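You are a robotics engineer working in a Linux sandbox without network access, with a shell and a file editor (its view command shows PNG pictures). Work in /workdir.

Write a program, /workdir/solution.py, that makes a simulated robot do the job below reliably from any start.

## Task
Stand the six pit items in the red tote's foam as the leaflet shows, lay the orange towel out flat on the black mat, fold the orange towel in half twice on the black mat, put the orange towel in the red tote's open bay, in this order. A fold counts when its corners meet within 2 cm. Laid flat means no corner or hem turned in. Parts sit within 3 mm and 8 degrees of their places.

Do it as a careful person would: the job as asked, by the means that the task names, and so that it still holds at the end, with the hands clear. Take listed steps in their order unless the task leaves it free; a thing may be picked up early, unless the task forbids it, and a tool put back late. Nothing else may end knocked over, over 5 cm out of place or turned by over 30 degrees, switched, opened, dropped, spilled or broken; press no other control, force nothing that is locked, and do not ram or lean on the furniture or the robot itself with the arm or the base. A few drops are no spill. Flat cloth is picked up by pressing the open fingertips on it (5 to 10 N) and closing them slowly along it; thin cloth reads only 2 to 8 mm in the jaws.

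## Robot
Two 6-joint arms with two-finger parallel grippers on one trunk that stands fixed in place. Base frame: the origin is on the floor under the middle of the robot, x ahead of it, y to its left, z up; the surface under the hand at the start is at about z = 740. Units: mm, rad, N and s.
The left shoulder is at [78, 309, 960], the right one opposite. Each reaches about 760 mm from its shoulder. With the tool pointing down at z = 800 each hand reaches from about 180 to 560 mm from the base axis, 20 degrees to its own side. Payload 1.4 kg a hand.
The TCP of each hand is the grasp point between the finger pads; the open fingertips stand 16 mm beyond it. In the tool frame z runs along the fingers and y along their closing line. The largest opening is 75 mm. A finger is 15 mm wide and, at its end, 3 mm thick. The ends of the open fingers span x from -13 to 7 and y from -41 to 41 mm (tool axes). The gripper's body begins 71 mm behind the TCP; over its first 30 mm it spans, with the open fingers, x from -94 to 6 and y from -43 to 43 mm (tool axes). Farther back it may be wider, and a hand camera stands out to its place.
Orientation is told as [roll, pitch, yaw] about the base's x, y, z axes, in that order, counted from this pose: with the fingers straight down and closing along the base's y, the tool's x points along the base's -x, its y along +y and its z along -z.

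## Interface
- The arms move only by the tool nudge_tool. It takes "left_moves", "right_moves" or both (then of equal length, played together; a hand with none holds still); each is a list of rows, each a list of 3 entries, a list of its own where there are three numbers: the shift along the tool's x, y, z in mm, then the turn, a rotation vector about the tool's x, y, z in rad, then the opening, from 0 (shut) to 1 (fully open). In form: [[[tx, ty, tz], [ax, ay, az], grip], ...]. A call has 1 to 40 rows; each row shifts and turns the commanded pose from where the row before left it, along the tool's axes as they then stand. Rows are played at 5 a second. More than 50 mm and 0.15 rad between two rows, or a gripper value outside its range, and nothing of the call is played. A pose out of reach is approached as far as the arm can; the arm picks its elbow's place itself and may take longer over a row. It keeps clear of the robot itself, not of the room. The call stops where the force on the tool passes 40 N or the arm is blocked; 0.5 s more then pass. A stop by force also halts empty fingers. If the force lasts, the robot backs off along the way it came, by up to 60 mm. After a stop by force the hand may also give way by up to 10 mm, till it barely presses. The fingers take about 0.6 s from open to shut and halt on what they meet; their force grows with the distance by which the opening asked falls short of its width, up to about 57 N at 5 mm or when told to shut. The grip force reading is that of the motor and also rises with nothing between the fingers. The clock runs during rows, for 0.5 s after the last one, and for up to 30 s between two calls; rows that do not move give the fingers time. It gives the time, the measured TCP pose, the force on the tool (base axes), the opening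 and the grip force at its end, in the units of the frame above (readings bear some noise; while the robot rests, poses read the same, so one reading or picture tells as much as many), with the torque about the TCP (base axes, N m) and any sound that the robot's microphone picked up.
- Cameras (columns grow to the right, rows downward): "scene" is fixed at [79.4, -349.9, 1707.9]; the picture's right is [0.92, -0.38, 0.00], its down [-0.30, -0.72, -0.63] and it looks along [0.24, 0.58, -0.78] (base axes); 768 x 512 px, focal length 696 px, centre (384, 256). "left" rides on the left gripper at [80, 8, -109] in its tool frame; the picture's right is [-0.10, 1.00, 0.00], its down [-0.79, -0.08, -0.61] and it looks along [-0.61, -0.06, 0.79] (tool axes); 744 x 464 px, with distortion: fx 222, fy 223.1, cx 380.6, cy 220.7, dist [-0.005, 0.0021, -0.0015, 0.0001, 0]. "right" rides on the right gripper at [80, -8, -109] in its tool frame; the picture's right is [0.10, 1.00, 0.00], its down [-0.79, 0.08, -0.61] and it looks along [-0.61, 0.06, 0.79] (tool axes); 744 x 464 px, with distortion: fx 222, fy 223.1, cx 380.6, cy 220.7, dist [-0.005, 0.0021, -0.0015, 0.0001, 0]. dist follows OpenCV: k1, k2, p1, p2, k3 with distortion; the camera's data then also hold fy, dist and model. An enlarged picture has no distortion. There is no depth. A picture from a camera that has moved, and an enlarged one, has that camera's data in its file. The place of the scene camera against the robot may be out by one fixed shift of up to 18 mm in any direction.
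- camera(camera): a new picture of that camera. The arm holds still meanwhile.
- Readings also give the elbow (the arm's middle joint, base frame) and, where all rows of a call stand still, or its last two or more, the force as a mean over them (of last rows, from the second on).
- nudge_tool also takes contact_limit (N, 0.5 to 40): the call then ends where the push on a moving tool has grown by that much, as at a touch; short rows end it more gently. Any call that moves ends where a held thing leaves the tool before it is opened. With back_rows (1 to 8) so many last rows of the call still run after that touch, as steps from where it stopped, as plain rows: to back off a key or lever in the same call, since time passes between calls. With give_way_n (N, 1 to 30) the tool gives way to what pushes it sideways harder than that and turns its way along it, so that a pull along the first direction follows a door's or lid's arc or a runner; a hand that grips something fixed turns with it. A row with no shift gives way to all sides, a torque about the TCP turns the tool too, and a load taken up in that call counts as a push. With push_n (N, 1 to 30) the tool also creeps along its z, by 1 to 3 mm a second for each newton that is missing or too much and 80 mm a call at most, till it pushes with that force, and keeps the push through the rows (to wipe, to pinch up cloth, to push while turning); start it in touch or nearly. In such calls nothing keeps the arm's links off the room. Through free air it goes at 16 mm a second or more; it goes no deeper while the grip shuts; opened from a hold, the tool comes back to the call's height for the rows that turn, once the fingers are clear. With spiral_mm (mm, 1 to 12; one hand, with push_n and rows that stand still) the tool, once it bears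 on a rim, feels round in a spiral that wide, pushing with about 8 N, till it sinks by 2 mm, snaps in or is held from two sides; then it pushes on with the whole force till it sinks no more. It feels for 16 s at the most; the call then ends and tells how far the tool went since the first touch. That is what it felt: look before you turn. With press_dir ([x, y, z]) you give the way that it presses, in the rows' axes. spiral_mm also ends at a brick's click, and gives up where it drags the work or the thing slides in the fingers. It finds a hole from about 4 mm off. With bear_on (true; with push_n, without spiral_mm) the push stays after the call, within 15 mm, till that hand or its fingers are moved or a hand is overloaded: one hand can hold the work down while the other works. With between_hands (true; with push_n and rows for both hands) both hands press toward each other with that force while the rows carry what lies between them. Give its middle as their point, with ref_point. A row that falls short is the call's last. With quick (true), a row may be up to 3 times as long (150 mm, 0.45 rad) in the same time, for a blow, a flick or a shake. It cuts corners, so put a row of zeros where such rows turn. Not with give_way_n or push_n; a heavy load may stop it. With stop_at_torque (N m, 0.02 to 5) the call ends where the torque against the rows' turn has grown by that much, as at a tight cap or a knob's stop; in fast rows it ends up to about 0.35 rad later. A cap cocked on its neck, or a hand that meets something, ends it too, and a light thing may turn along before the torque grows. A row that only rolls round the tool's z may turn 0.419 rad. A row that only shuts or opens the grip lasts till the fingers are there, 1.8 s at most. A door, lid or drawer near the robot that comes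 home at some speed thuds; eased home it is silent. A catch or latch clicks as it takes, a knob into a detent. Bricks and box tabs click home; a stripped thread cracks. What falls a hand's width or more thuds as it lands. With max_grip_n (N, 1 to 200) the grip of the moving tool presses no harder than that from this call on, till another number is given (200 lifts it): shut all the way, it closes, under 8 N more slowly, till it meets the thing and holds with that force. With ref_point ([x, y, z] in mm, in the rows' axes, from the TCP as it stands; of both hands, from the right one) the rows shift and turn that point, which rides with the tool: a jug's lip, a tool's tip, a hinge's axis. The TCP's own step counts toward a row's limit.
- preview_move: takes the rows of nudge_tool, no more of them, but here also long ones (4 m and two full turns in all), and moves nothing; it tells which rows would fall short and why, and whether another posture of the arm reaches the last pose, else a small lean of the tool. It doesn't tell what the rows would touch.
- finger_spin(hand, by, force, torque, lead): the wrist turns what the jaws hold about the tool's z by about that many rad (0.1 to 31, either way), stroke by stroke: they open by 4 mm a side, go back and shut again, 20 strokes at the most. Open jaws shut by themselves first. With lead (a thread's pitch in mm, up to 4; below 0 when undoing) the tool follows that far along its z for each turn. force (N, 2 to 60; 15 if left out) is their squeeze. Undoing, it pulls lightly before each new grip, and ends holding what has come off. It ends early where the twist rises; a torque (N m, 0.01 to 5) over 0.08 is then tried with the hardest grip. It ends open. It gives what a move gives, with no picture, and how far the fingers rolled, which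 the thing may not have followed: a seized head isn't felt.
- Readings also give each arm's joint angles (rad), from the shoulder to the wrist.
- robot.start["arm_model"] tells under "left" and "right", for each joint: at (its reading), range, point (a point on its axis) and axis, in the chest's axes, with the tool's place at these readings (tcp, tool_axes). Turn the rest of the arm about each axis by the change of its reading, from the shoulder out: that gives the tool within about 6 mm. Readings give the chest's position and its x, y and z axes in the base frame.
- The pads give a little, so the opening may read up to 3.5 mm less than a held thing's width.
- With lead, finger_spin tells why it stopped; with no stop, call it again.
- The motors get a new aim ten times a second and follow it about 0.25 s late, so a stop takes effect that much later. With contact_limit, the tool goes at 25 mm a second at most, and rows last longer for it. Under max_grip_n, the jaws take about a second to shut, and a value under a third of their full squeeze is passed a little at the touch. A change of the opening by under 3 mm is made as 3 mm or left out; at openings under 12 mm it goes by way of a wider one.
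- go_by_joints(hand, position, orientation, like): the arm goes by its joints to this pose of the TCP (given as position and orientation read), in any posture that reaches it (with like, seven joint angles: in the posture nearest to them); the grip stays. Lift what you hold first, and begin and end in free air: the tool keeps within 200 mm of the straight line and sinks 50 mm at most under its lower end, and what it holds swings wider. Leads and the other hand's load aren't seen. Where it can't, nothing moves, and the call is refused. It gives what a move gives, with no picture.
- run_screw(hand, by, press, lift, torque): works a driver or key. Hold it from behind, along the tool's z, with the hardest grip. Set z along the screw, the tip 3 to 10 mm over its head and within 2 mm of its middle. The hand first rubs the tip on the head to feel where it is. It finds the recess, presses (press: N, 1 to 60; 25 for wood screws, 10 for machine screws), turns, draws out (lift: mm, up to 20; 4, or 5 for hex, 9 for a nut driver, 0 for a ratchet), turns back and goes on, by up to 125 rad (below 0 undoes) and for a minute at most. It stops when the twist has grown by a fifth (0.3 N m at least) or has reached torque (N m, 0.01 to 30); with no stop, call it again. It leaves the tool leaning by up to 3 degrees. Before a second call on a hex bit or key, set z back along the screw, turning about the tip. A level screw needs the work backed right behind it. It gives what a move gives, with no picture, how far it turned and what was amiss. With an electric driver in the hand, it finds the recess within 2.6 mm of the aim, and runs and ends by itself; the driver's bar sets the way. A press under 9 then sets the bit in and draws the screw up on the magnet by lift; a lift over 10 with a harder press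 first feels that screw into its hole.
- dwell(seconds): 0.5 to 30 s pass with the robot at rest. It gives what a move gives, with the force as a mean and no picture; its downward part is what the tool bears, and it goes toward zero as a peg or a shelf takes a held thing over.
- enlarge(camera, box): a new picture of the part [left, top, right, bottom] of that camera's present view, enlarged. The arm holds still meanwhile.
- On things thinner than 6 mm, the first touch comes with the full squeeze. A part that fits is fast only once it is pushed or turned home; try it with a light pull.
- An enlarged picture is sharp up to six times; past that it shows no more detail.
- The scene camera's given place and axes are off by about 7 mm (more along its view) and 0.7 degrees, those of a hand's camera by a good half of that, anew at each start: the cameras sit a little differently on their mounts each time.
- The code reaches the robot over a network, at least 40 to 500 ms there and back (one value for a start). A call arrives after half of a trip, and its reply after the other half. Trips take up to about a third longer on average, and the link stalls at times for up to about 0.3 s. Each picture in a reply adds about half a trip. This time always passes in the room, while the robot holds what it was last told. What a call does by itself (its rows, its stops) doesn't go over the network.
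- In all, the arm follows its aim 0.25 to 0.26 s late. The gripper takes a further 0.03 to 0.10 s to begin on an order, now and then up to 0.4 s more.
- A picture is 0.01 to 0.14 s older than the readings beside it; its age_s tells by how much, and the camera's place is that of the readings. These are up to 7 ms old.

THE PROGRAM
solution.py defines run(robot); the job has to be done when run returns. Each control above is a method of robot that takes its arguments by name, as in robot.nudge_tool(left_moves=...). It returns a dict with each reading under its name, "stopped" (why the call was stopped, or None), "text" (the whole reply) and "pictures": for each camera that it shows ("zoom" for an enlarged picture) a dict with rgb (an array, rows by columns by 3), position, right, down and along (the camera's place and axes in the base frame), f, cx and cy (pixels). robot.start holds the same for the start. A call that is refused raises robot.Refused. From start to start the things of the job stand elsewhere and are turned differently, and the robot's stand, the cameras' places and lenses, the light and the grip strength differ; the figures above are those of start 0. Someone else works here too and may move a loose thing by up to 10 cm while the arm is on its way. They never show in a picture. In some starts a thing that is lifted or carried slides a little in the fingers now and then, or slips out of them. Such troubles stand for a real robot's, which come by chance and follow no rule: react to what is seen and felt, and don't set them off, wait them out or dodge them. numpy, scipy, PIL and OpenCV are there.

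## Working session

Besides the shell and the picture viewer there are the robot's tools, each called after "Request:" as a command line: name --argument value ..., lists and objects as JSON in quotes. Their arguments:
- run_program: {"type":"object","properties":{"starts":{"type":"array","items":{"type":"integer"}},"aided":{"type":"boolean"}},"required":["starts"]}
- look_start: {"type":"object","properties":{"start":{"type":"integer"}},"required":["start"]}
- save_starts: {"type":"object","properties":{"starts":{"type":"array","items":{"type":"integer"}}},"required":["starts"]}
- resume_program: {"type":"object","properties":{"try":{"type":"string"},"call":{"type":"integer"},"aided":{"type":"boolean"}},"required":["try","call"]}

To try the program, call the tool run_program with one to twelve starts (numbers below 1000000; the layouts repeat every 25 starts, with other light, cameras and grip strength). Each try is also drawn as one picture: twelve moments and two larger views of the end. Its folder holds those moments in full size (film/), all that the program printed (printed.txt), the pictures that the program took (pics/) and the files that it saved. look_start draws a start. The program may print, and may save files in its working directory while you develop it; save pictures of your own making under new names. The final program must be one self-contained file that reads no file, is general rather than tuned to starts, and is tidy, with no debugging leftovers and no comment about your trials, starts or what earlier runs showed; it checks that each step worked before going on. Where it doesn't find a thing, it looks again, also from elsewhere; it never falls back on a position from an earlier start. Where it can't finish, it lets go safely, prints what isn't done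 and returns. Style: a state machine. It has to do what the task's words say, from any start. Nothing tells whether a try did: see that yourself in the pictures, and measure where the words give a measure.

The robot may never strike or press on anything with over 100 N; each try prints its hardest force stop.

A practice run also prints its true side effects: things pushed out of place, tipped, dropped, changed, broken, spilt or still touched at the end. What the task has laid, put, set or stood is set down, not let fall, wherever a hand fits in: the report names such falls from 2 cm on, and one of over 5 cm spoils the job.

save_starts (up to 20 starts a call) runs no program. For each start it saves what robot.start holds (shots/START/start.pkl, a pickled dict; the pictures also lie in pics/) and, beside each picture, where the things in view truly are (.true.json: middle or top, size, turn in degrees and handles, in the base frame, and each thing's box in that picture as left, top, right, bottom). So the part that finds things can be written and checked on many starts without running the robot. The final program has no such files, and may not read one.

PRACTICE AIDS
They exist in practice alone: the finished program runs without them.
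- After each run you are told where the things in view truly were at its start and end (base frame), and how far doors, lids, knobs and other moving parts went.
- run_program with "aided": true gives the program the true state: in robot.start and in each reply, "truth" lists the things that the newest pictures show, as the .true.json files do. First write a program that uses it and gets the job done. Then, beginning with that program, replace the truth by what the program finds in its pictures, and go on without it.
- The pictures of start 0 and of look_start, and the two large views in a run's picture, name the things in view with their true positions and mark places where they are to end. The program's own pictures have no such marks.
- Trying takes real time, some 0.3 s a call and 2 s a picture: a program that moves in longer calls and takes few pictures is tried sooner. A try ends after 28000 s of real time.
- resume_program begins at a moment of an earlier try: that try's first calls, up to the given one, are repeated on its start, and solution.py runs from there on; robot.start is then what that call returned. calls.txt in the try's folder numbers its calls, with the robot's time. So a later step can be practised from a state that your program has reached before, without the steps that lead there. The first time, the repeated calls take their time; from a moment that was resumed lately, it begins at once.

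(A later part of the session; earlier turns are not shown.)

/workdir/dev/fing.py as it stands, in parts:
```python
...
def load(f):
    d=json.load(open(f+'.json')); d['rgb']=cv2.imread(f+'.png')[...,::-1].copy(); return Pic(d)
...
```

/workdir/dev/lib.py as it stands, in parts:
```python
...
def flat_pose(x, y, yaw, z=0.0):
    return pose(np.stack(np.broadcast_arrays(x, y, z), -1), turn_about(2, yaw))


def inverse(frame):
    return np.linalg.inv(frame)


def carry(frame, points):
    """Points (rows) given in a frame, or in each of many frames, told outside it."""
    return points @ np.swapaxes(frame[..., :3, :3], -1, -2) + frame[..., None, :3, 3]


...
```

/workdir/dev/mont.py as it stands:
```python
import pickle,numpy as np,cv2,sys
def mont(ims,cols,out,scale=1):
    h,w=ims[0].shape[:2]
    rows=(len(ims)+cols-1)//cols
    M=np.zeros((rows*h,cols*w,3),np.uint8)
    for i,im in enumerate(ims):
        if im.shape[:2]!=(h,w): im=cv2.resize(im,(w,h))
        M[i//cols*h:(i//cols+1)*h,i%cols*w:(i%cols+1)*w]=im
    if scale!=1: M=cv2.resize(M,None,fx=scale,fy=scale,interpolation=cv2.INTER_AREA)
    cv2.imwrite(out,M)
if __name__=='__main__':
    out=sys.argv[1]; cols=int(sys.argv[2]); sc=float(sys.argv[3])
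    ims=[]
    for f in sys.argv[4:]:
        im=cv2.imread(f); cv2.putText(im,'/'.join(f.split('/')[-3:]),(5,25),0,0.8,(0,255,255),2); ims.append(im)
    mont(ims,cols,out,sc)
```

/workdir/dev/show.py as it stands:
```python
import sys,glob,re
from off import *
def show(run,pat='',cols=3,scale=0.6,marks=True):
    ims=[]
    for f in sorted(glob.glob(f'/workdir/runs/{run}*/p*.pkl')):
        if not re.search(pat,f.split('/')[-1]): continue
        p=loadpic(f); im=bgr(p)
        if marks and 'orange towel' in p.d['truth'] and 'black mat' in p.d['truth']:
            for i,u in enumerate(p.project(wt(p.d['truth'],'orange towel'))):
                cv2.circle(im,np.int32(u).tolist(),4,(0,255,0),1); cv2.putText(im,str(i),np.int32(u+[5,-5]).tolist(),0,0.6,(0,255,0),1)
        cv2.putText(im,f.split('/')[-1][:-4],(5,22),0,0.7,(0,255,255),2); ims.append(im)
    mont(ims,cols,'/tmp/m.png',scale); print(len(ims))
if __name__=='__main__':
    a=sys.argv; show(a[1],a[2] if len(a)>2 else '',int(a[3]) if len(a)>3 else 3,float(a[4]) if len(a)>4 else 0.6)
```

```bash
cd /workdir/dev; cat off.py; cat > hist.py <<'E'
"""hist.py run name: true pose of an item at each picture, when it changes"""
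from off import *
import sys
last=None
for f in sorted(glob.glob(f'/workdir/runs/{sys.argv[1]}/p*.pkl')):
    T=pickle.load(open(f,'rb'))['truth']; k=[n for n in T if sys.argv[2] in n]
    if not k or 'black mat' not in T: continue
    t=T[k[0]]; m=T['black mat']; W=inverse(flat_pose(m['top'][0],m['top'][1],np.radians(m['yaw']+90),742.))
    cur=np.r_[carry(W,np.array([t['centre']]))[0].round(),t['tilt']]
    if last is None or abs(cur-last).max()>2.5: print(f.split('/')[-1],cur); last=cur
E
python3 hist.py 075_start56 pink; python3 hist.py 075_start56 purple; ./T 075_start56 170 | sed -n '/STATE choose pink.*call 122/,/PLAN blue/p'; python3 hist.py 075_start65 blue;python3 hist.py 075_start65 "red tote"; ./T 075_start65 150 | grep "STATE\|Setb\|PLAN\|check_seat" | sed -n '/PLAN blue/,$p' | head -70
```

```text
import pickle,json,glob,time,sys
from lib import *
from mont import mont
np.set_printoptions(suppress=True,linewidth=200)
def wt(T,name):
    m=T['black mat']; W=inverse(flat_pose(m['top'][0],m['top'][1],np.radians(m['yaw']+90),742.)); t=T[name]
    if 'own_corners' in t: return carry(W,np.array(t['own_corners']))
    c=carry(W,np.array([t['centre']]))[0]; return flat_pose(c[0],c[1],np.radians(t['yaw']-m['yaw']-90),t['foot_top_z'][0]-742)
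class FakeRobot:
    Refused=ValueError
    def __init__(s,d): s.start=d
def start(s):
    import os
    fn=f'/tmp/st{s}.pkl'
    d=pickle.load(open(f'/workdir/shots/{s}/start.pkl','rb')); T={}
    for f in glob.glob(f'/workdir/shots/{s}/pics/*.true.json'):
        for t in json.load(open(f))['things']: T[t['name']]=t
    rig=Rig(FakeRobot(d)); pics=[Picture(d['pictures'][c],c) for c in('scene','left','right')]
    if os.path.exists(fn):
        rig.calibration,X=pickle.load(open(fn,'rb'))
        for p,x in zip(pics,X): p.frame,p.hidden,p.locked=x
        return rig,pics,T
    rig.calibrate(pics)
    pickle.dump((rig.calibration,[(p.frame,p.hidden,p.locked) for p in pics]),open(fn,'wb'))
    return rig,pics,T
def loadpic(f):
    d=pickle.load(open(f,'rb'))
    p=Picture(dict(rgb=cv2.imdecode(d['rgb'],1),f=d['focal'][0],fy=d['focal'][1],cx=d['centre'][0]+.5,cy=d['centre'][1]+.5,dist=d['dist'],right=[1,0,0],down=[0,1,0],along=[0,0,1],position=[0,0,0]),d['camera'])
    p.frame=d['frame']; p.hidden=cv2.imdecode(d['hidden'],0); p.locked=d['locked']; p.d=d; p.orange=towel_pixels(p); p.covered=cv2.imdecode(d['covered'],0) if 'covered' in d else cv2.dilate(p.hidden,np.ones((9,9)))
    add_bleached(p); return p
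def bgr(p): return np.ascontiguousarray(p.rgb[...,::-1].astype(np.uint8))
def rig_at(f):
    """offline rig at a saved picture: run/call"""
    run,n=f.split('/'); p=loadpic(glob.glob(f'/workdir/runs/{run}/p{int(n):03d}*.pkl')[0]); d=p.d; r={}
    for h in HANDS:
        T=inverse(d['base'])@d['tools'][h]; q=solve_joints(h,T)[0]
        r[h+'_position']=T[:3,3]; r[h+'_orientation']=Rotation.from_matrix(T[:3,:3]@TOOL_DOWN).as_euler('xyz'); r[h+'_gripper_width']=d['widths'][h]; r[h+'_joint angles']=np.insert(q,2,0)
    rig=Rig(FakeRobot(r)); rig.calibration=Calibration((0,0,0)); rig.calibration.first_stand=d['base']; rig.calibration.move_tote([*d['tote'][:2,3],heading(d['tote'][:,0])])
    return rig,p
def seat_all(rig,names=None):
    P=Packer(rig)
    for n in names or ITEMS: P.note(ITEMS[n],P.pocket(ITEMS[n])); rig.filled.add(n)
    return P
p003_left.pkl [ 82. -91.  17.   0.]
p107_right.pkl [ -60. -364.   58.    1.]
p111_right.pkl [ -58. -362.   50.    0.]
p121_right.pkl [ -52. -366.   30.    1.]
p226_right.pkl [ -51. -373.   34.   48.]
p381_right.pkl [ -62. -446.   33.   49.]
p384_right.pkl [ -57. -446.   34.   49.]
p003_left.pkl [-118. -194.   14.    0.]
p023_right.pkl [-143.  -79.   37.    1.]
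p031_right.pkl [-133.  -81.   14.    0.]
p137_left.pkl [ -54. -268.   62.    0.]
p141_left.pkl [ -53. -271.   46.    1.]
p148_left.pkl [ -52. -272.   28.    1.]
p381_right.pkl [ -61. -345.   26.    0.]
p384_right.pkl [ -57. -346.   27.    0.]
STATE choose pink grease pot (array([ -52.3,-366.3, 30 ]),148.0,1) call 122 real 273
PLAN purple step gauge left lean 15.0 15.0 w 14 True [-135 -80 0] [0 0 1] -> [ -53.55 -272.45 12 ] [0 0 1] 0.06
STATE hover purple step gauge (array([-132.9, -80.6, 14 ]),29.0,0) call 122 real 273
 find purple step gauge 0.85 [-133.81 -81.8 14.48] [0 0 1] (array([-132.9, -80.6, 14 ]),29.0,0)
STATE pick purple step gauge (array([-132.9, -80.6, 14 ]),29.0,0) call 125 real 285
STATE carry_over purple step gauge (array([-141.4, -82 , 40 ]),29.0,2) call 134 real 298
 refit purple step gauge 49 0.98 [-0.3 -0.21 -0.37] [0.06 0.37 0.19] mid [ -53.74 -268.58 60.31] tilt 0.16 (array([ -54.4,-268 , 62 ]),-89.0,0)
 refit purple step gauge 49 0.98 [-0.3 -0.21 -0.37] [0.06 0.38 0.21] mid [ -53.73 -268.57 60.33] tilt 0.15 (array([ -54.4,-268 , 62 ]),-89.0,0)
 refit purple step gauge 49 0.98 [-0.01 -0.04 -0.02] [-0.01 -0.01 -0.01] mid [ -53.75 -268.58 60.32] tilt 0.15 (array([ -54.4,-268 , 62 ]),-89.0,0)
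STATE insert purple step gauge (array([ -54.4,-268 , 62 ]),-89.0,0) call 138 real 315
 refit purple step gauge 48 1.0 [ 0.06 -0.17 -0.08] [-0.1 -0.1 -0.28] mid [ -52.84 -272.51 44.97] tilt 0.01 (array([ -53 ,-270.8, 46 ]),-89.0,1)
 refit purple step gauge 48 0.94 [-1.5 -0.1 -0.16] [0.41 2.37 4.98] mid [ -52.32 -270.04 50.23] tilt 1.55 (array([ -53 ,-270.8, 46 ]),-89.0,1)
 refit purple step gauge 48 0.96 [ 0.05 -0.09 0.03] [0.02 0.03 0.05] mid [ -52.3 -270.02 50.27] tilt 1.5 (array([ -53 ,-270.8, 46 ]),-89.0,1)
STATE release purple step gauge (array([ -52.3,-271.5, 28 ]),-89.0,1) call 144 real 329
 check_seat purple step gauge 72 0.96 [-0.65 0.21 0.03] [ 0.47 -0.11 -0.14] mid [ -51.9 -272.98 26.36] tilt 0.68 (array([ -52.3,-271.5, 28 ]),-89.0,1)
STATE choose purple step gauge (array([ -52.3,-271.5, 28 ]),-89.0,1) call 149 real 336
PLAN blue cleaner bottle right lean 15.01 15.0 w 21 True [ 8.63 -124.53 -0.43] [-0 0 1] -> [ -94.42 -266.21 12 ] [-0 -0 1] 0.15
p003_left.pkl [-98. -55.  36.   0.]
p082_left.pkl [-128. -349.   92.    2.]
p086_left.pkl [-130. -349.   68.    0.]
p094_left.pkl [-130. -349.   48.    0.]
p165_left.pkl [-152. -405.   48.    1.]
p202_left.pkl [-161. -405.   51.   18.]
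PLAN blue cleaner bottle left lean 7.44 7.5 w 21 True [-97.8 -53.25 -0.46] [-0 0 1] -> [-129.97 -349.2 12 ] [-0 0 1] 0.3
STATE hover blue cleaner bottle (array([-98.,-55., 36]),130.0,0) call 69 real 184
STATE pick blue cleaner bottle (array([-98.,-55., 36]),130.0,0) call 72 real 193
STATE carry_over blue cleaner bottle (array([-103., -51., 55]),130.0,2) call 80 real 204
STATE insert blue cleaner bottle (array([-128.,-349., 92]),103.0,2) call 83 real 217
STATE release blue cleaner bottle (array([-130.,-349., 48]),102.0,1) call 91 real 231
 check_seat blue cleaner bottle 54 0.78 [ 1.63 0.68 -0.01] [-0.36 0.1 -0.17] mid [-130.13 -348.95 47.83] tilt 1.76 (array([-130.,-349., 48]),102.0,0)
STATE choose blue cleaner bottle (array([-130.,-349., 48]),102.0,0) call 95 real 239
PLAN yellow oil bottle right lean 0.03 -0.0 w 26 True [ 11.35 -196.4 -0.42] [-0 0 1] -> [-129.85 -299.05 12 ] [0 0 1] 0.19
STATE hover yellow oil bottle (array([ 11.,-197., 39]),-159.0,0) call 95 real 239
STATE pick yellow oil bottle (array([ 11.,-197., 39]),-159.0,0) call 99 real 251
STATE carry_over yellow oil bottle (array([ 6.,-202., 63]),-159.0,2) call 108 real 260
STATE insert yellow oil bottle (array([-124.,-302., 83]),-157.0,1) call 111 real 269
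STATE release yellow oil bottle (array([-130.,-297., 51]),-157.0,0) call 120 real 279
 check_seat yellow oil bottle 58 0.79 [-0.7 0.71 0.07] [-0.49 -0.09 0.37] mid [-130.89 -299.43 51.37] tilt 1.0 (array([-130.,-298., 51]),-157.0,0)
STATE choose yellow oil bottle (array([-130.,-298., 51]),-157.0,0) call 124 real 287
PLAN green battery tin right lean -7.48 -7.5 w 32 True [ -80.47 -214.01 -0.1 ] [0 0 1] -> [-130.21 -469.34 12 ] [0 0 1] 0.07
STATE hover green battery tin (array([ -80.,-213., 17]),90.0,0) call 124 real 287
STATE pick green battery tin (array([ -80.,-213., 17]),90.0,0) call 127 real 295
STATE carry_over green battery tin (array([ -84.,-217., 42]),90.0,1) call 135 real 304
STATE insert green battery tin (array([-121.,-470., 82]),90.0,1) call 138 real 320
STATE release green battery tin (array([-130.,-469., 29]),90.0,1) call 148 real 337
 check_seat green battery tin 59 0.81 [-0.03 0.05 -0.12] [ 0.14 -0.88 -1.26] mid [-129.91 -469.52 27.74] tilt 0.06 (array([-130.,-469., 29]),90.0,0)
STATE choose green battery tin (array([-130.,-469., 29]),90.0,0) call 152 real 346
PLAN clear wheel tube left lean 15.01 15.0 w 32 True [ 119.94 -200.8 0.01] [0 0 1] -> [-130.11 -402.65 12 ] [-0 0 1] 0.31
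STATE hover clear wheel tube (array([ 119.,-201., 24]),-54.0,0) call 152 real 346
STATE pick clear wheel tube (array([ 119.,-201., 24]),-54.0,0) call 155 real 355
STATE carry_over clear wheel tube (array([ 115.,-197., 47]),-54.0,2) call 162 real 366
STATE insert clear wheel tube (array([-127.,-395., 59]),-98.0,1) call 166 real 385
Setback: the clear wheel tube sits badly in the fingers.
STATE recover clear wheel tube (array([-137.,-408., 82]),-99.0,1) call 199 real 471
STATE put_aside clear wheel tube (array([-137.,-408., 82]),-99.0,1) call 199 real 471
STATE carry_over clear wheel tube (array([-138.,-408., 102]),-99.0,1) call 200 real 473
STATE set_down clear wheel tube (array([-111.,-198., 56]),-84.0,3) call 203 real 485
STATE release clear wheel tube (array([-104.,-200., 24]),-83.0,0) call 206 real 490
STATE choose clear wheel tube (array([-104.,-200., 24]),-83.0,0) call 209 real 496
PLAN clear wheel tube right lean -7.5 -7.5 w 32 True [-105 -200 0] [0 0 1] -> [-157.34 -454.77 12 ] [0 0 1] 0.17
STATE hover clear wheel tube (array([-104.,-200., 24]),-83.0,0) call 209 real 496
STATE pick clear wheel tube (array([-104.,-200., 24]),-83.0,0) call 213 real 506
STATE carry_over clear wheel tube (array([-106.,-202., 41]),-83.0,1) call 222 real 519
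STATE insert clear wheel tube (array([-156.,-452., 89]),-149.0,1) call 225 real 532
STATE release clear wheel tube (array([-158.,-458., 36]),-150.0,0) call 232 real 543
 check_seat clear wheel tube 48 0.87 [-0.01 1.69 0.13] [-0.46 0.52 0.62] mid [-158.41 -459.24 36.62] tilt 1.69 (array([-157.,-458., 36]),-150.0,0)
STATE choose clear wheel tube (array([-157.,-458., 36]),-150.0,0) call 236 real 549
STATE finish clear wheel tube (array([-157.,-458., 36]),-150.0,0) call 236 real 549
 check_seat blue cleaner bottle 29 0.44 [ 0.59 -1.65 0.02] [-0.35 -0.8 -0.58] mid [-152.47 -406.78 47.42] tilt 1.75 (array([-161.,-405., 51]),93.0,17)
 check_seat clear wheel tube 49 1.0 [-0.38 0.38 0.34] [0.35 0.37 0.77] mid [-157.6 -459.3 36.77] tilt 0.54 (array([-157.,-458., 36]),-150.0,0)
 check_seat green battery tin 93 0.85 [-0.1 -0.1 0.02] [ 0.15 -0.89 -0.88] mid [-164.93 -526.15 28.12] tilt 0.15 (array([-164.,-525., 29]),84.0,0)
 check_seat pink grease pot 62 0.9 [ 0.89 0.37 -0.1 ] [0.35 0.62 1.88] mid [-121.03 -511.28 31.38] tilt 0.96 (array([-120.,-511., 29]),-154.0,0)
 check_seat purple step gauge 69 0.91 [ 0.26 -1.87 0.01] [ 0.71 -0.7 -0.61] mid [-110.41 -418.16 25.89] tilt 1.88 (array([-110.,-417., 26]),-96.0,0)
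 check_seat yellow oil bottle 67 0.81 [-1.17 -0.09 -0.07] [-0.49 -0.43 0.32] mid [-147.2 -356.69 51.32] tilt 1.17 (array([-147.,-355., 51]),-163.0,0)
STATE choose clear wheel tube (array([-157.,-458., 36]),-150.0,0) call 244 real 563
STATE search blue cleaner bottle (array([-161.,-405., 51]),93.0,17) call 244 real 563
 check_seat blue cleaner bottle 32 0.51 [ 0.06 -1.32 -0.02] [-1.45 0.1 -0.57] mid [-153.54 -406.05 47.43] tilt 1.32 (array([-161.,-405., 51]),93.0,17)
STATE choose blue cleaner bottle (array([-161.,-405., 51]),93.0,17) call 247 real 567
STATE finish blue cleaner bottle (array([-161.,-405., 51]),93.0,17) call 247 real 567
 check_seat blue cleaner bottle 26 0.38 [ 0.28 -1.02 0 ] [ 0.12 -0.52 -0.67] mid [-152.01 -406.65 47.33] tilt 1.06 (array([-161.,-405., 51]),93.0,17)
 check_seat clear wheel tube 48 1.0 [-0.36 0.37 0.05] [0.35 0.37 0.78] mid [-157.63 -459.44 36.78] tilt 0.52 (array([-157.,-458., 36]),-150.0,0)
 check_seat green battery tin 86 0.83 [-0.12 0.05 0.03] [ 0.13 -0.77 -0.8 ] mid [-165 -526.2 28.2] tilt 0.13 (array([-164.,-525., 29]),84.0,0)
 check_seat pink grease pot 60 0.88 [0.84 0.43 0.02] [0.41 0.54 1.86] mid [-121.01 -511.54 31.36] tilt 0.95 (array([-120.,-511., 29]),-154.0,0)
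 check_seat purple step gauge 59 0.78 [0.11 3.82 0.01] [-0.76 -0.57 0.89] mid [-111.91 -418.22 27.39] tilt 3.82 (array([-110.,-417., 26]),-96.0,0)
 check_seat yellow oil bottle 66 0.84 [-1.19 -0.15 -0.04] [-0.22 -0.26 0.48] mid [-146.95 -356.69 51.48] tilt 1.2 (array([-147.,-355., 51]),-163.0,0)
STATE choose blue cleaner bottle (array([-161.,-405., 51]),93.0,17) call 255 real 580
STATE search blue cleaner bottle (array([-161.,-405., 51]),93.0,17) call 255 real 580
 check_seat blue cleaner bottle 42 0.58 [-0.14 -0.06 0.02] [ 0.71 0.28 -0.64] mid [-151.44 -405.79 47.36] tilt 0.15 (array([-161.,-405., 51]),93.0,17)
STATE choose blue cleaner bottle (array([-161.,-405., 51]),93.0,17) call 258 real 585
STATE finish blue cleaner bottle (array([-161.,-405., 51]),93.0,17) call 258 real 585
 check_seat blue cleaner bottle 28 0.42 [ 2.51 -1.48 -0.09] [-0.53 -1.6 -0.95] mid [-152.68 -407.67 47.05] tilt 2.91 (array([-161.,-405., 51]),93.0,17
 check_seat clear wheel tube 47 1.0 [-0.34 0.38 0.23] [0.39 0.36 1.02] mid [-157.61 -459.38 37.02] tilt 0.51 (array([-157.,-458., 36]),-150.0,0)
 check_seat green battery tin 89 0.91 [-0.41 -0.1 0.06] [ 0.16 -0.94 -1.24] mid [-164.98 -526.3 27.76] tilt 0.42 (array([-164.,-525., 29]),84.0,0)Traceback (most recent call last):
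  File "/workdir/dev/hist.py", line 9, in <module>
    cur=np.r_[carry(W,np.array([t['centre']]))[0].round(),t['tilt']]
                                ~^^^^^^^^^^
KeyError: 'centre'
```

```bash
cd /workdir/dev; sed -n '/STATE insert pink/,/STATE hover purple/p' ../runs/075_start56/log.txt | grep -v "refit" | cut -c1-200 | head -40; sed -n '/STATE hover purple.*call 122/,+4p' ../runs/075_start56/log.txt | cut -c1-200; python3 show.py 075_start56 'p(121|122|137|148|16[0-9]|17[0-9]|19[0-9]|20[0-9])' 4 0.45
```

```text
STATE insert pink grease pot (array([ -60.1, -364.2,   58. ]), 145.0, 1) call 108 real 250
  [109] nudge_tool rx2 p[267.1, -191.4, 806.7] F[0.9, -0.1, 0.7] w27.2 g32.1  t=155.3 real=1.2  
  [110] nudge_tool rx2 p[266.0, -192.4, 802.3] F[0.2, -0.7, 0.5] w27.2 g32.1  t=156.2 real=1.0  
  [111] camera camera=right t=None real=2.8  
     fix right 129 0.88 d [-0.1  0.1  0. ] [-0.2  0.4  0.3] sd [0.6 0.5 0.3] tote [  19.69 -304.69   -0.01]
  [112] enlarge camera=right box=[290, 142, 481, 261] t=None real=1.5  ['3.89 times; it has an f, cx and cy of its own']
     fix right 35 0.90 d [-0. -0.  0.] [-0.1  0.  -0.1] sd [0.6 0.5 0.3] tote [  19.69 -304.7    -0.01]
  [113] nudge_tool rx2 p[264.5, -194.0, 796.4] F[-0.3, -0.8, 0.8] w27.2 g32.0  t=157.6 real=1.3  
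  [114] nudge_tool rx2 p[263.9, -194.0, 795.9] F[-1.3, -0.4, 1.7] w27.2 g32.1  t=158.6 real=0.9  
  [115] nudge_tool rx2 p[264.0, -194.1, 795.9] F[-1.4, 0.0, -0.5] w27.2 g31.3  t=159.6 real=0.9  
  [116] nudge_tool rx2 p[264.6, -193.9, 795.7] F[-1.6, -1.2, -0.5] w27.2 g32.1  t=160.5 real=1.0  
  [117] nudge_tool rx2 p[264.7, -193.9, 795.7] F[-1.9, -1.3, 0.0] w27.2 g32.2  t=161.5 real=1.0  
  [118] nudge_tool rx9 p[264.4, -193.5, 783.8] F[-0.2, 0.1, 0.8] w27.2 g31.6 contact_limit=8 t=164.1 real=3.0 stopped in row 9 (right hand): the force on the tool changed by as much as was asked; the 
STATE release pink grease pot (array([ -58.7, -364.2,   31. ]), 145.0, 1) call 118 real 265
  [119] nudge_tool rx3 p[263.1, -191.1, 784.0] F[0.7, 0.4, 0.2] w52.0 g0.0  t=165.6 real=1.5  
  [120] nudge_tool rx5 p[262.7, -194.0, 828.7] F[0.6, -0.3, -1.1] w52.0 g0.0  t=167.2 real=1.8  
  [121] camera camera=right t=None real=1.7  
     fix right 132 0.89 d [-0.1  0.1 -0. ] [-0.1 -0.1 -0.1] sd [0.7 0.6 0.3] tote [  24.82 -306.51    0.01]
  [122] enlarge camera=right box=[293, 131, 452, 230] t=None real=2.0  ['4.67 times; it has an f, cx and cy of its own']
     fix right 34 0.97 d [-0. -0. -0.] [-0.  -0.  -0.1] sd [0.7 0.7 0.3] tote [  24.88 -306.48    0.01]
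     check_seat pink grease pot 49 0.86 [-0.75  0.16 -0.09] [-0.57 -1.13  1.15] mid [ -52.93 -368.57   30.65] tilt 0.77 (array([ -52.3, -366.3,   30. ]), 148.0, 1)
STATE choose pink grease pot (array([ -52.3, -366.3,   30. ]), 148.0, 1) call 122 real 273
PLAN purple step gauge left lean 15.0 15.0 w 14 True [-135.  -80.    0.] [0. 0. 1.] -> [ -53.55 -272.45   12.  ] [0. 0. 1.] 0.06
STATE hover purple step gauge (array([-132.9,  -80.6,   14. ]), 29.0, 0) call 122 real 273
STATE hover purple step gauge (array([-132.9,  -80.6,   14. ]), 29.0, 0) call 122 real 273
  [123] nudge_tool lx13 p[414.2, 52.0, 812.8] F[-4.3, 3.4, 1.4] w74.8 g0.0 quick=False t=171.6 real=2.5  
  [124] camera camera=left t=None real=2.5  
     fix left 151 0.77 d [ 0.1 -0.1  0.1] [-0.7 -0.4 -0.7] sd [0.2 0.5 0.4] tote [  25.87 -307.34    0.01]
  [125] enlarge camera=left box=[249, 65, 513, 230] t=None real=2.3  ['2.81 times; it has an f, cx and cy of its own']
16
```

View /tmp/m.png

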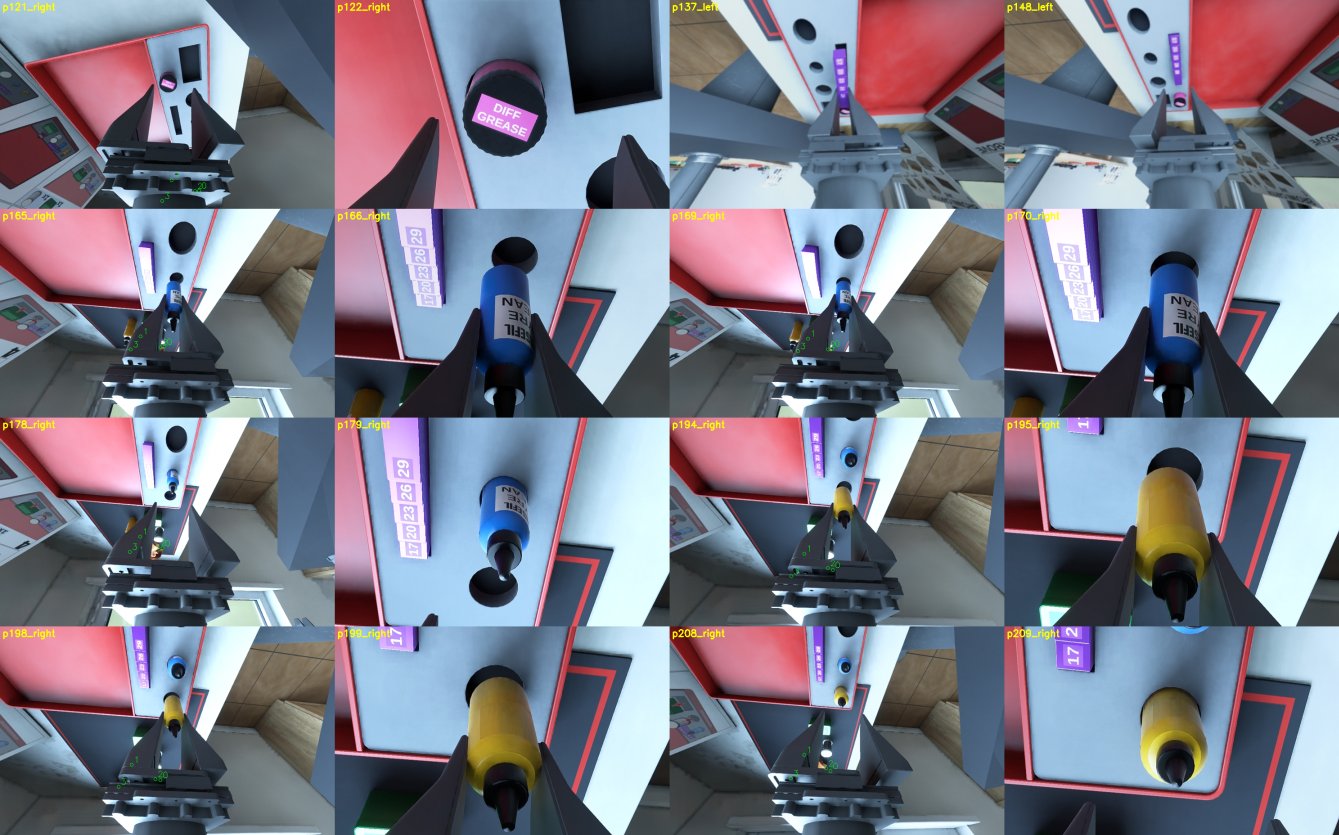

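```bash
cd /workdir; cat src/25_station.py
```

```text
# ---------------------------------------------------------------- the mat, the tote and the calibration

MAT_HALF = np.array([165.0, 230.0])
MAT_CORNERS = at_height(np.array([(1, 1), (-1, 1), (-1, -1), (1, -1)]) * MAT_HALF, 0.0)
MAT_LINE_HALF = np.array([157.15, 222.0])
MAT_HEIGHT = 742.0
TOTE_HALF = np.array([150.0, 130.0])
TOTE_BESIDE_MAT = np.array([-10.0, -390.0])
RIM_TOP, FOAM_TOP, POCKET_FLOOR, BAY_FLOOR = 26.0, 24.0, 12.0, 2.0
BAY_MIDDLE, BAY_HALF = np.array([46.5, 0.0]), np.array([100.0, 127.0])
FOAM_MIDDLE, FOAM_HALF = np.array([-102.0, 0.0]), np.array([45.0, 126.8])
POCKET_GAP = 0.7
# Middle in the tote's frame, then the radius or the half sides of what belongs there.
POCKETS = {"pink grease pot": ((-78, -60), (14,)), "purple step gauge": ((-78, 35), (7, 40)),
           "blue cleaner bottle": ((-120, 42), (10.5,)), "yellow oil bottle": ((-120, 92), (13,)),
           "green battery tin": ((-120, -78), (16, 28)), "clear wheel tube": ((-120, -12), (16,))}
RED_LINE, TOTE_RIM, FOAM_EDGE, POCKET_RIM, POCKET_FOOT = range(5)


def ring(count):
    angles = np.arange(count) * 2 * np.pi / count
    return np.column_stack([np.cos(angles), np.sin(angles)])


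def outline(half, spacing, inset=0.0):
    """Points and outward normals round a circle (one half size) or a rectangle (two)."""
    if len(half) == 1:
        normals = ring(int(2 * np.pi * half[0] / spacing))
        return normals * half[0], normals
    points, normals = [], []
    for normal in ring(4).round():
        along = normal[::-1]
        end = abs(along @ half) - inset
        for t in np.linspace(-end, end, max(2, int(2 * end / spacing))):
            points.append(normal * half + t * along)
            normals.append(normal)
    return np.array(points), np.array(normals)


def station_model(filled):
    """Edge points, their outward normals and kinds; all but the red line are in the tote's frame."""
    parts = [(RED_LINE, (0, 0), 0.1, outline(MAT_LINE_HALF, 9, 8)),
             (TOTE_RIM, (0, 0), RIM_TOP, outline(TOTE_HALF, 12, 14)),
             (FOAM_EDGE, FOAM_MIDDLE, FOAM_TOP + 0.8, outline(FOAM_HALF, 9, 10))]
    for name, (middle, half) in POCKETS.items():
        if name not in filled:
            edge = outline(np.add(half, POCKET_GAP), 4.5, 4)
            parts += [(POCKET_RIM, middle, FOAM_TOP, edge), (POCKET_FOOT, middle, POCKET_FLOOR, edge)]
    return (np.vstack([at_height(edge[0] + middle, z) for _, middle, z, edge in parts]),
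            np.vstack([at_height(edge[1], 0.0) for *_, edge in parts]),
            np.concatenate([np.full(len(edge[0]), kind) for kind, *_, edge in parts]))


def station_edges(picture, tote, model, change):
    """The station's edges as the camera, moved by change[:6], sees them with the tote moved by the rest."""
    def placed(d, points, kinds):
        return np.where((kinds == RED_LINE)[:, None], points, carry(flat_pose(*(tote + d[6:])), points))

    local, outward, kinds = model
    frame = twisted(picture.frame, change)
    points = placed(change, local, kinds)
    outward = placed(change, local + outward, kinds) - points
    normals, scale = image_normals(lambda p: picture.project(p, frame), points, np.cross(UP, outward), outward)
    view = frame[:3, 3] - points
    facing = np.sum(view * outward, 1) / view[:, 2]
    seen = picture.shows(picture.project(points, frame)) & (scale > 0.12)
    seen &= (kinds != TOTE_RIM) | (facing < 0)
    seen &= (kinds != POCKET_RIM) | (facing > 0.02)
    seen &= (kinds != POCKET_FOOT) | ((facing * scale < -0.35) & (length(view[:, :2]) < 0.7 * view[:, 2]))
    local, kinds, scale = local[seen], kinds[seen], scale[seen]

    def respond(pixels, directions, steps):
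        red = picture.profiles(picture.red, pixels, directions, steps)
        grey = picture.profiles(picture.grey, pixels, directions, steps)
        strength = rise(np.where((kinds >= POCKET_RIM)[:, None], grey, red))
        strength[kinds == TOTE_RIM] *= -1
        widths = np.where(kinds == RED_LINE, np.clip(np.rint(scale * 4), 2, 24), 0)
        for width in set(widths) - {0}:
            strength[widths == width] = -2.5 * width ** 2 * gaussian_filter1d(red[widths == width], width, order=2)
        return strength

    return [Edges(lambda d: picture.project(placed(d, local, kinds), twisted(picture.frame, d)),
                  normals[seen], respond, np.maximum(1.0, scale * np.where(kinds == FOAM_EDGE, 0.9, 0.45)))]


def finger_edges(picture, mount, opening, change):
    """The straight edges of both fingers, as seen from the camera's mount moved by change."""
    lines = np.array([[(6.5, 2.3, 8.3), (6.5, 6.1, -13)], [(6.5, 7.3, -17), (6.5, 17.0, -40)],
                      [(2, 0, 16), (-5, 0, 16)], [(-7.8, 0, 14.65), (-27.8, 0, -7.25)]])
    share = np.linspace(0, 1, 12)[:, None, None]
    points = (lines[:, 0] + share * (lines[:, 1] - lines[:, 0])).reshape(-1, 3) + [0, opening / 2, 0]
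    tangents = np.tile(unit(lines[:, 1] - lines[:, 0]), (len(share), 1))
    points, tangents = (np.vstack([rows, rows * [1, -1, 1]]) for rows in (points, tangents))
    frame = twisted(mount, change)
    seen = picture.within(picture.project(points, frame))
    normals, _ = image_normals(lambda p: picture.project(p, frame), points[seen], tangents[seen], UP)
    return [Edges(lambda d: picture.project(points[seen], twisted(mount, d)), normals,
                  lambda *where: any_step(picture, *where), max(1.0, picture.focal[0] / 500))]


def station_guesses(picture):
    """Likely poses (x, y, yaw) of the mat in the base frame, from where the picture is red."""
    cell, half = 8.0, 72
    x, y = np.meshgrid(np.arange(-450, 1400, cell), np.arange(-1200, 1200, cell), indexing="ij")
    pixels = picture.project(np.stack([x, y, np.full_like(x, MAT_HEIGHT + 8)], -1), picture.stated)
    inside = picture.within(pixels)
    area = np.float32(picture.red > 18 + 0.15 * picture.grey)
    line = cv2.morphologyEx(cv2.GaussianBlur(picture.red, (0, 0), 0.8), cv2.MORPH_TOPHAT, np.ones((9, 9)))
    line = cv2.dilate(np.float32((line > 16) & (picture.red > 0)), np.ones((5, 5)))
    area, line = (np.float32(picture.sample(image, pixels) * inside) for image in (area, line))
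    line = cv2.GaussianBlur(line, (0, 0), 1.5)
    grid = (np.moveaxis(np.indices((2 * half + 1,) * 2), 0, -1) - half) * cell
    found = []
    for yaw in np.radians(np.arange(-100, 100, 4)):
        local = grid @ turn_about(2, yaw)[:2, :2]
        off_line = (abs(local) - MAT_LINE_HALF).max(-1)
        off_bay = (abs(local - TOTE_BESIDE_MAT - BAY_MIDDLE) - BAY_HALF).max(-1)
        score = 0
        for image, on, off in ((line, abs(off_line) < 6, abs(abs(off_line) - 35) < 6),
                               (area, off_bay < 0, abs(off_bay - 35) < 20)):
            score = score + cv2.matchTemplate(image, np.float32(on / on.sum() - off / off.sum()), cv2.TM_CCORR)
        i, j = np.unravel_index(score.argmax(), score.shape)
        found.append((score[i, j], x[i + half, 0], y[0, j + half], yaw))
    return [guess[1:] for guess in sorted(found, reverse=True)[:3]]


class Calibration:
    """Kalman filter over the robot's stand, the tote's place, the cameras' mounts and the arms' errors."""

    JOINT_AXES = (2, 1, 1, 1, 0, 2)
    LINK_MASSES = (0, 1.5, 1.0, 0.5, 0.4, 0.7)
    PLAY = np.r_[[0.002] * 3, [0.004] * 3, [0.5] * 3]

    def __init__(self, mat, gaze=UP):
        links = [np.r_[np.where(np.arange(3) == axis, 0.025, 0.004), [1.2] * 3] for axis in self.JOINT_AXES]
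        doubts = {"stand": [0.002, 0.002, 0.06, 25, 25, 3], "tote": [6, 6, 0.02], "scene": [0.009] * 3 + [12] * 3}
        for hand in HANDS:
            doubts[hand, "links"] = np.r_[np.concatenate(links), [0.004] * 6, [0.004] * 6]
            doubts[hand, "play"] = self.PLAY
            doubts[hand, "mount"] = [0.005] * 3 + [3.0] * 3
        ends = np.cumsum([len(doubt) for doubt in doubts.values()])
        self.part = {name: slice(end - len(doubt), end) for (name, doubt), end in zip(doubts.items(), ends)}
        self.cov = np.diag(np.concatenate(list(doubts.values())) ** 2)
        self.mean = np.zeros(len(self.cov))
        self.mean[self.part["tote"]] = [*TOTE_BESIDE_MAT, 0]
        self.first_stand = inverse(flat_pose(*mat, MAT_HEIGHT))
        self.last_seen = {hand: np.zeros(6) for hand in HANDS}
        self.gaze = gaze
        self.settled = False

    def __getitem__(self, name):
        return self.mean[self.part[name]]

    @property
    def base(self):
        """The base frame's pose in the world."""
        return twisted(np.eye(4), self["stand"]) @ self.first_stand

    @property
    def tote(self):
        return flat_pose(*self["tote"])

    def mount(self, hand):
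        return twisted(camera_mount(hand), self[hand, "mount"])

    def error_slopes(self, hand, q):
        """How the link errors (offsets, sag, backlash) and the passing play twist the tool, in base axes."""
        frames = link_frames(hand, q)
        places = np.array([frame[:3, 3] for frame in frames])
        middles = (places[:-1] + places[1:]) / 2
        links, joints, loads = [], [], []
        for i, (frame, axis) in enumerate(zip(frames, self.JOINT_AXES)):
            turn = frame[:3, :3]
            links.append(np.block([[turn, np.zeros((3, 3))], [np.cross(turn.T, places[6] - places[i]).T, turn]]))
            joints.append(links[-1][:, axis])
            loads.append(np.cross(self.LINK_MASSES[i:] @ (middles[i:] - places[i]), UP) @ turn[:, axis] / 100)
        joints, loads = np.array(joints).T, np.array(loads)
        return (np.hstack(links + [joints * loads, joints * np.tanh(loads / 0.15)]),
                np.hstack([joints, np.eye(6)[:, 3:]]))

    def play_left(self, hand, q):
        return np.exp(-length(q - self.last_seen[hand]) / 1.5 - 0.03)

    def error(self, hand, q):
        links, play = self.error_slopes(hand, q)
        return links @ self[hand, "links"] + play @ self[hand, "play"] * self.play_left(hand, q) / np.exp(-0.03)

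    def true_pose(self, hand, read, q):
        return self.base @ twisted(read, self.error(hand, q))

    def reading_for(self, hand, tool):
        """What the arm reads when its tool truly is at this world pose."""
        wanted = read = inverse(self.base) @ tool
        for _ in range(2):
            read = twisted(wanted, -self.error(hand, solve_joints(hand, read)[0]))
        return read

    def slope(self, name):
        return np.eye(len(self.mean))[self.part[name]]

    def absorb(self, slope, fit):
        prior = slope @ self.cov @ slope.T
        gain = np.linalg.solve(prior, slope @ self.cov).T
        self.mean += gain @ fit.change
        self.cov -= gain @ (prior - fit.cov) @ gain.T
        self.cov = (self.cov + self.cov.T) / 2

    def loosen(self, name, doubt):
        self.cov[self.part[name], self.part[name]] += np.diag(np.square(doubt))

    def move_tote(self, place):
        self.mean[self.part["tote"]] = place
        self.loosen("tote", [6, 6, 0.04])

    def see_fingers(self, picture, opening):
        slope = self.slope((picture.camera, "mount"))
        mount = self.mount(picture.camera)
        fit = fit_edges(lambda d: finger_edges(picture, mount, opening, d), slope @ self.cov @ slope.T)
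        if fit.share > 0.7:
            self.absorb(slope, fit)
        return fit.share > 0.7

    def camera_frame(self, picture, read, q):
        """The camera's world pose, and the slope of its twist against the filter's state."""
        def lever(turn, origin):
            return np.block([[turn, np.zeros((3, 3))], [np.cross(turn.T, frame[:3, 3] - origin).T, turn]])

        name, base = picture.camera, self.base
        if name == "scene":
            frame = base @ twisted(picture.stated, self["scene"])
            slope = lever(base[:3, :3], frame[:3, 3]) @ self.slope("scene")
        else:
            tool = self.true_pose(name, read, q)
            frame = tool @ self.mount(name)
            links, play = self.error_slopes(name, q)
            slope = (lever(base[:3, :3], tool[:3, 3])
                     @ (links @ self.slope((name, "links")) + play @ self.slope((name, "play")))
                     + lever(tool[:3, :3], frame[:3, 3]) @ self.slope((name, "mount")))
        return frame, slope + lever(np.eye(3), self["stand"][3:]) @ self.slope("stand")

    def see_station(self, picture, read=None, q=None, filled=()):
        """Matches the mat and the tote in the picture, learns from it and sets the picture's pose."""
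        if picture.camera != "scene":
            kept, part = self.play_left(picture.camera, q), self.part[picture.camera, "play"]
            self.mean[part] *= kept
            self.cov[part] *= kept
            self.cov[:, part] *= kept
            self.loosen((picture.camera, "play"), self.PLAY * np.sqrt(1 - kept ** 2))
            self.last_seen[picture.camera] = q
        else:
            self.loosen("scene", np.repeat([0.002, 1.5], 3) * (1 + 8 * length(picture.stated[:3, 2] - self.gaze)))
            self.gaze = picture.stated[:3, 2]
        picture.frame, slope = self.camera_frame(picture, read, q)
        slope = np.vstack([slope, self.slope("tote")])
        model = station_model(filled)

        def match(tote, doubt):
            cov = slope @ self.cov @ slope.T + np.diag(np.r_[np.zeros(6), doubt] ** 2)
            return fit_edges(lambda d: station_edges(picture, tote, model, d), cov)

        fit = match(self["tote"], np.zeros(3))
        if self.settled and fit.share < 0.7:
            moved = self["tote"] + match(self["tote"], [40, 40, 0.15]).change[6:]
            second = match(moved, [6, 6, 0.04])
            if second.share > 0.75 and second.matched > max(60, fit.matched + 30):
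                self.move_tote(moved)
                fit = second
        surprise = fit.change @ np.linalg.solve(slope @ self.cov @ slope.T, fit.change)
        picture.locked = fit.matched >= np.clip(3 * surprise, 25, 60) and fit.share > 0.45
        picture.merit = fit.matched * fit.share
        if picture.locked:
            self.absorb(slope, fit)
            picture.frame = twisted(picture.frame, fit.change)
        return fit


def find_mat(pictures):
    """The mat's rough pose in the base frame, from the best match of the station in any of the pictures."""
    best, most = None, 50
    for picture in pictures:
        for guess in station_guesses(picture):
            calibration = Calibration(guess)
            picture.frame = calibration.base @ picture.stated
            doubt = np.r_[[0.025 if picture.camera == "scene" else 0.05] * 3, [12] * 3, 8, 8, 0.02]
            model = station_model(())
            fit = fit_edges(lambda d: station_edges(picture, calibration["tote"], model, d), np.diag(doubt ** 2))
            merit = fit.matched * fit.share * (2 if picture.camera == "scene" else 1)
            if merit > most:
                best, most = guess, merit
    return best
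```

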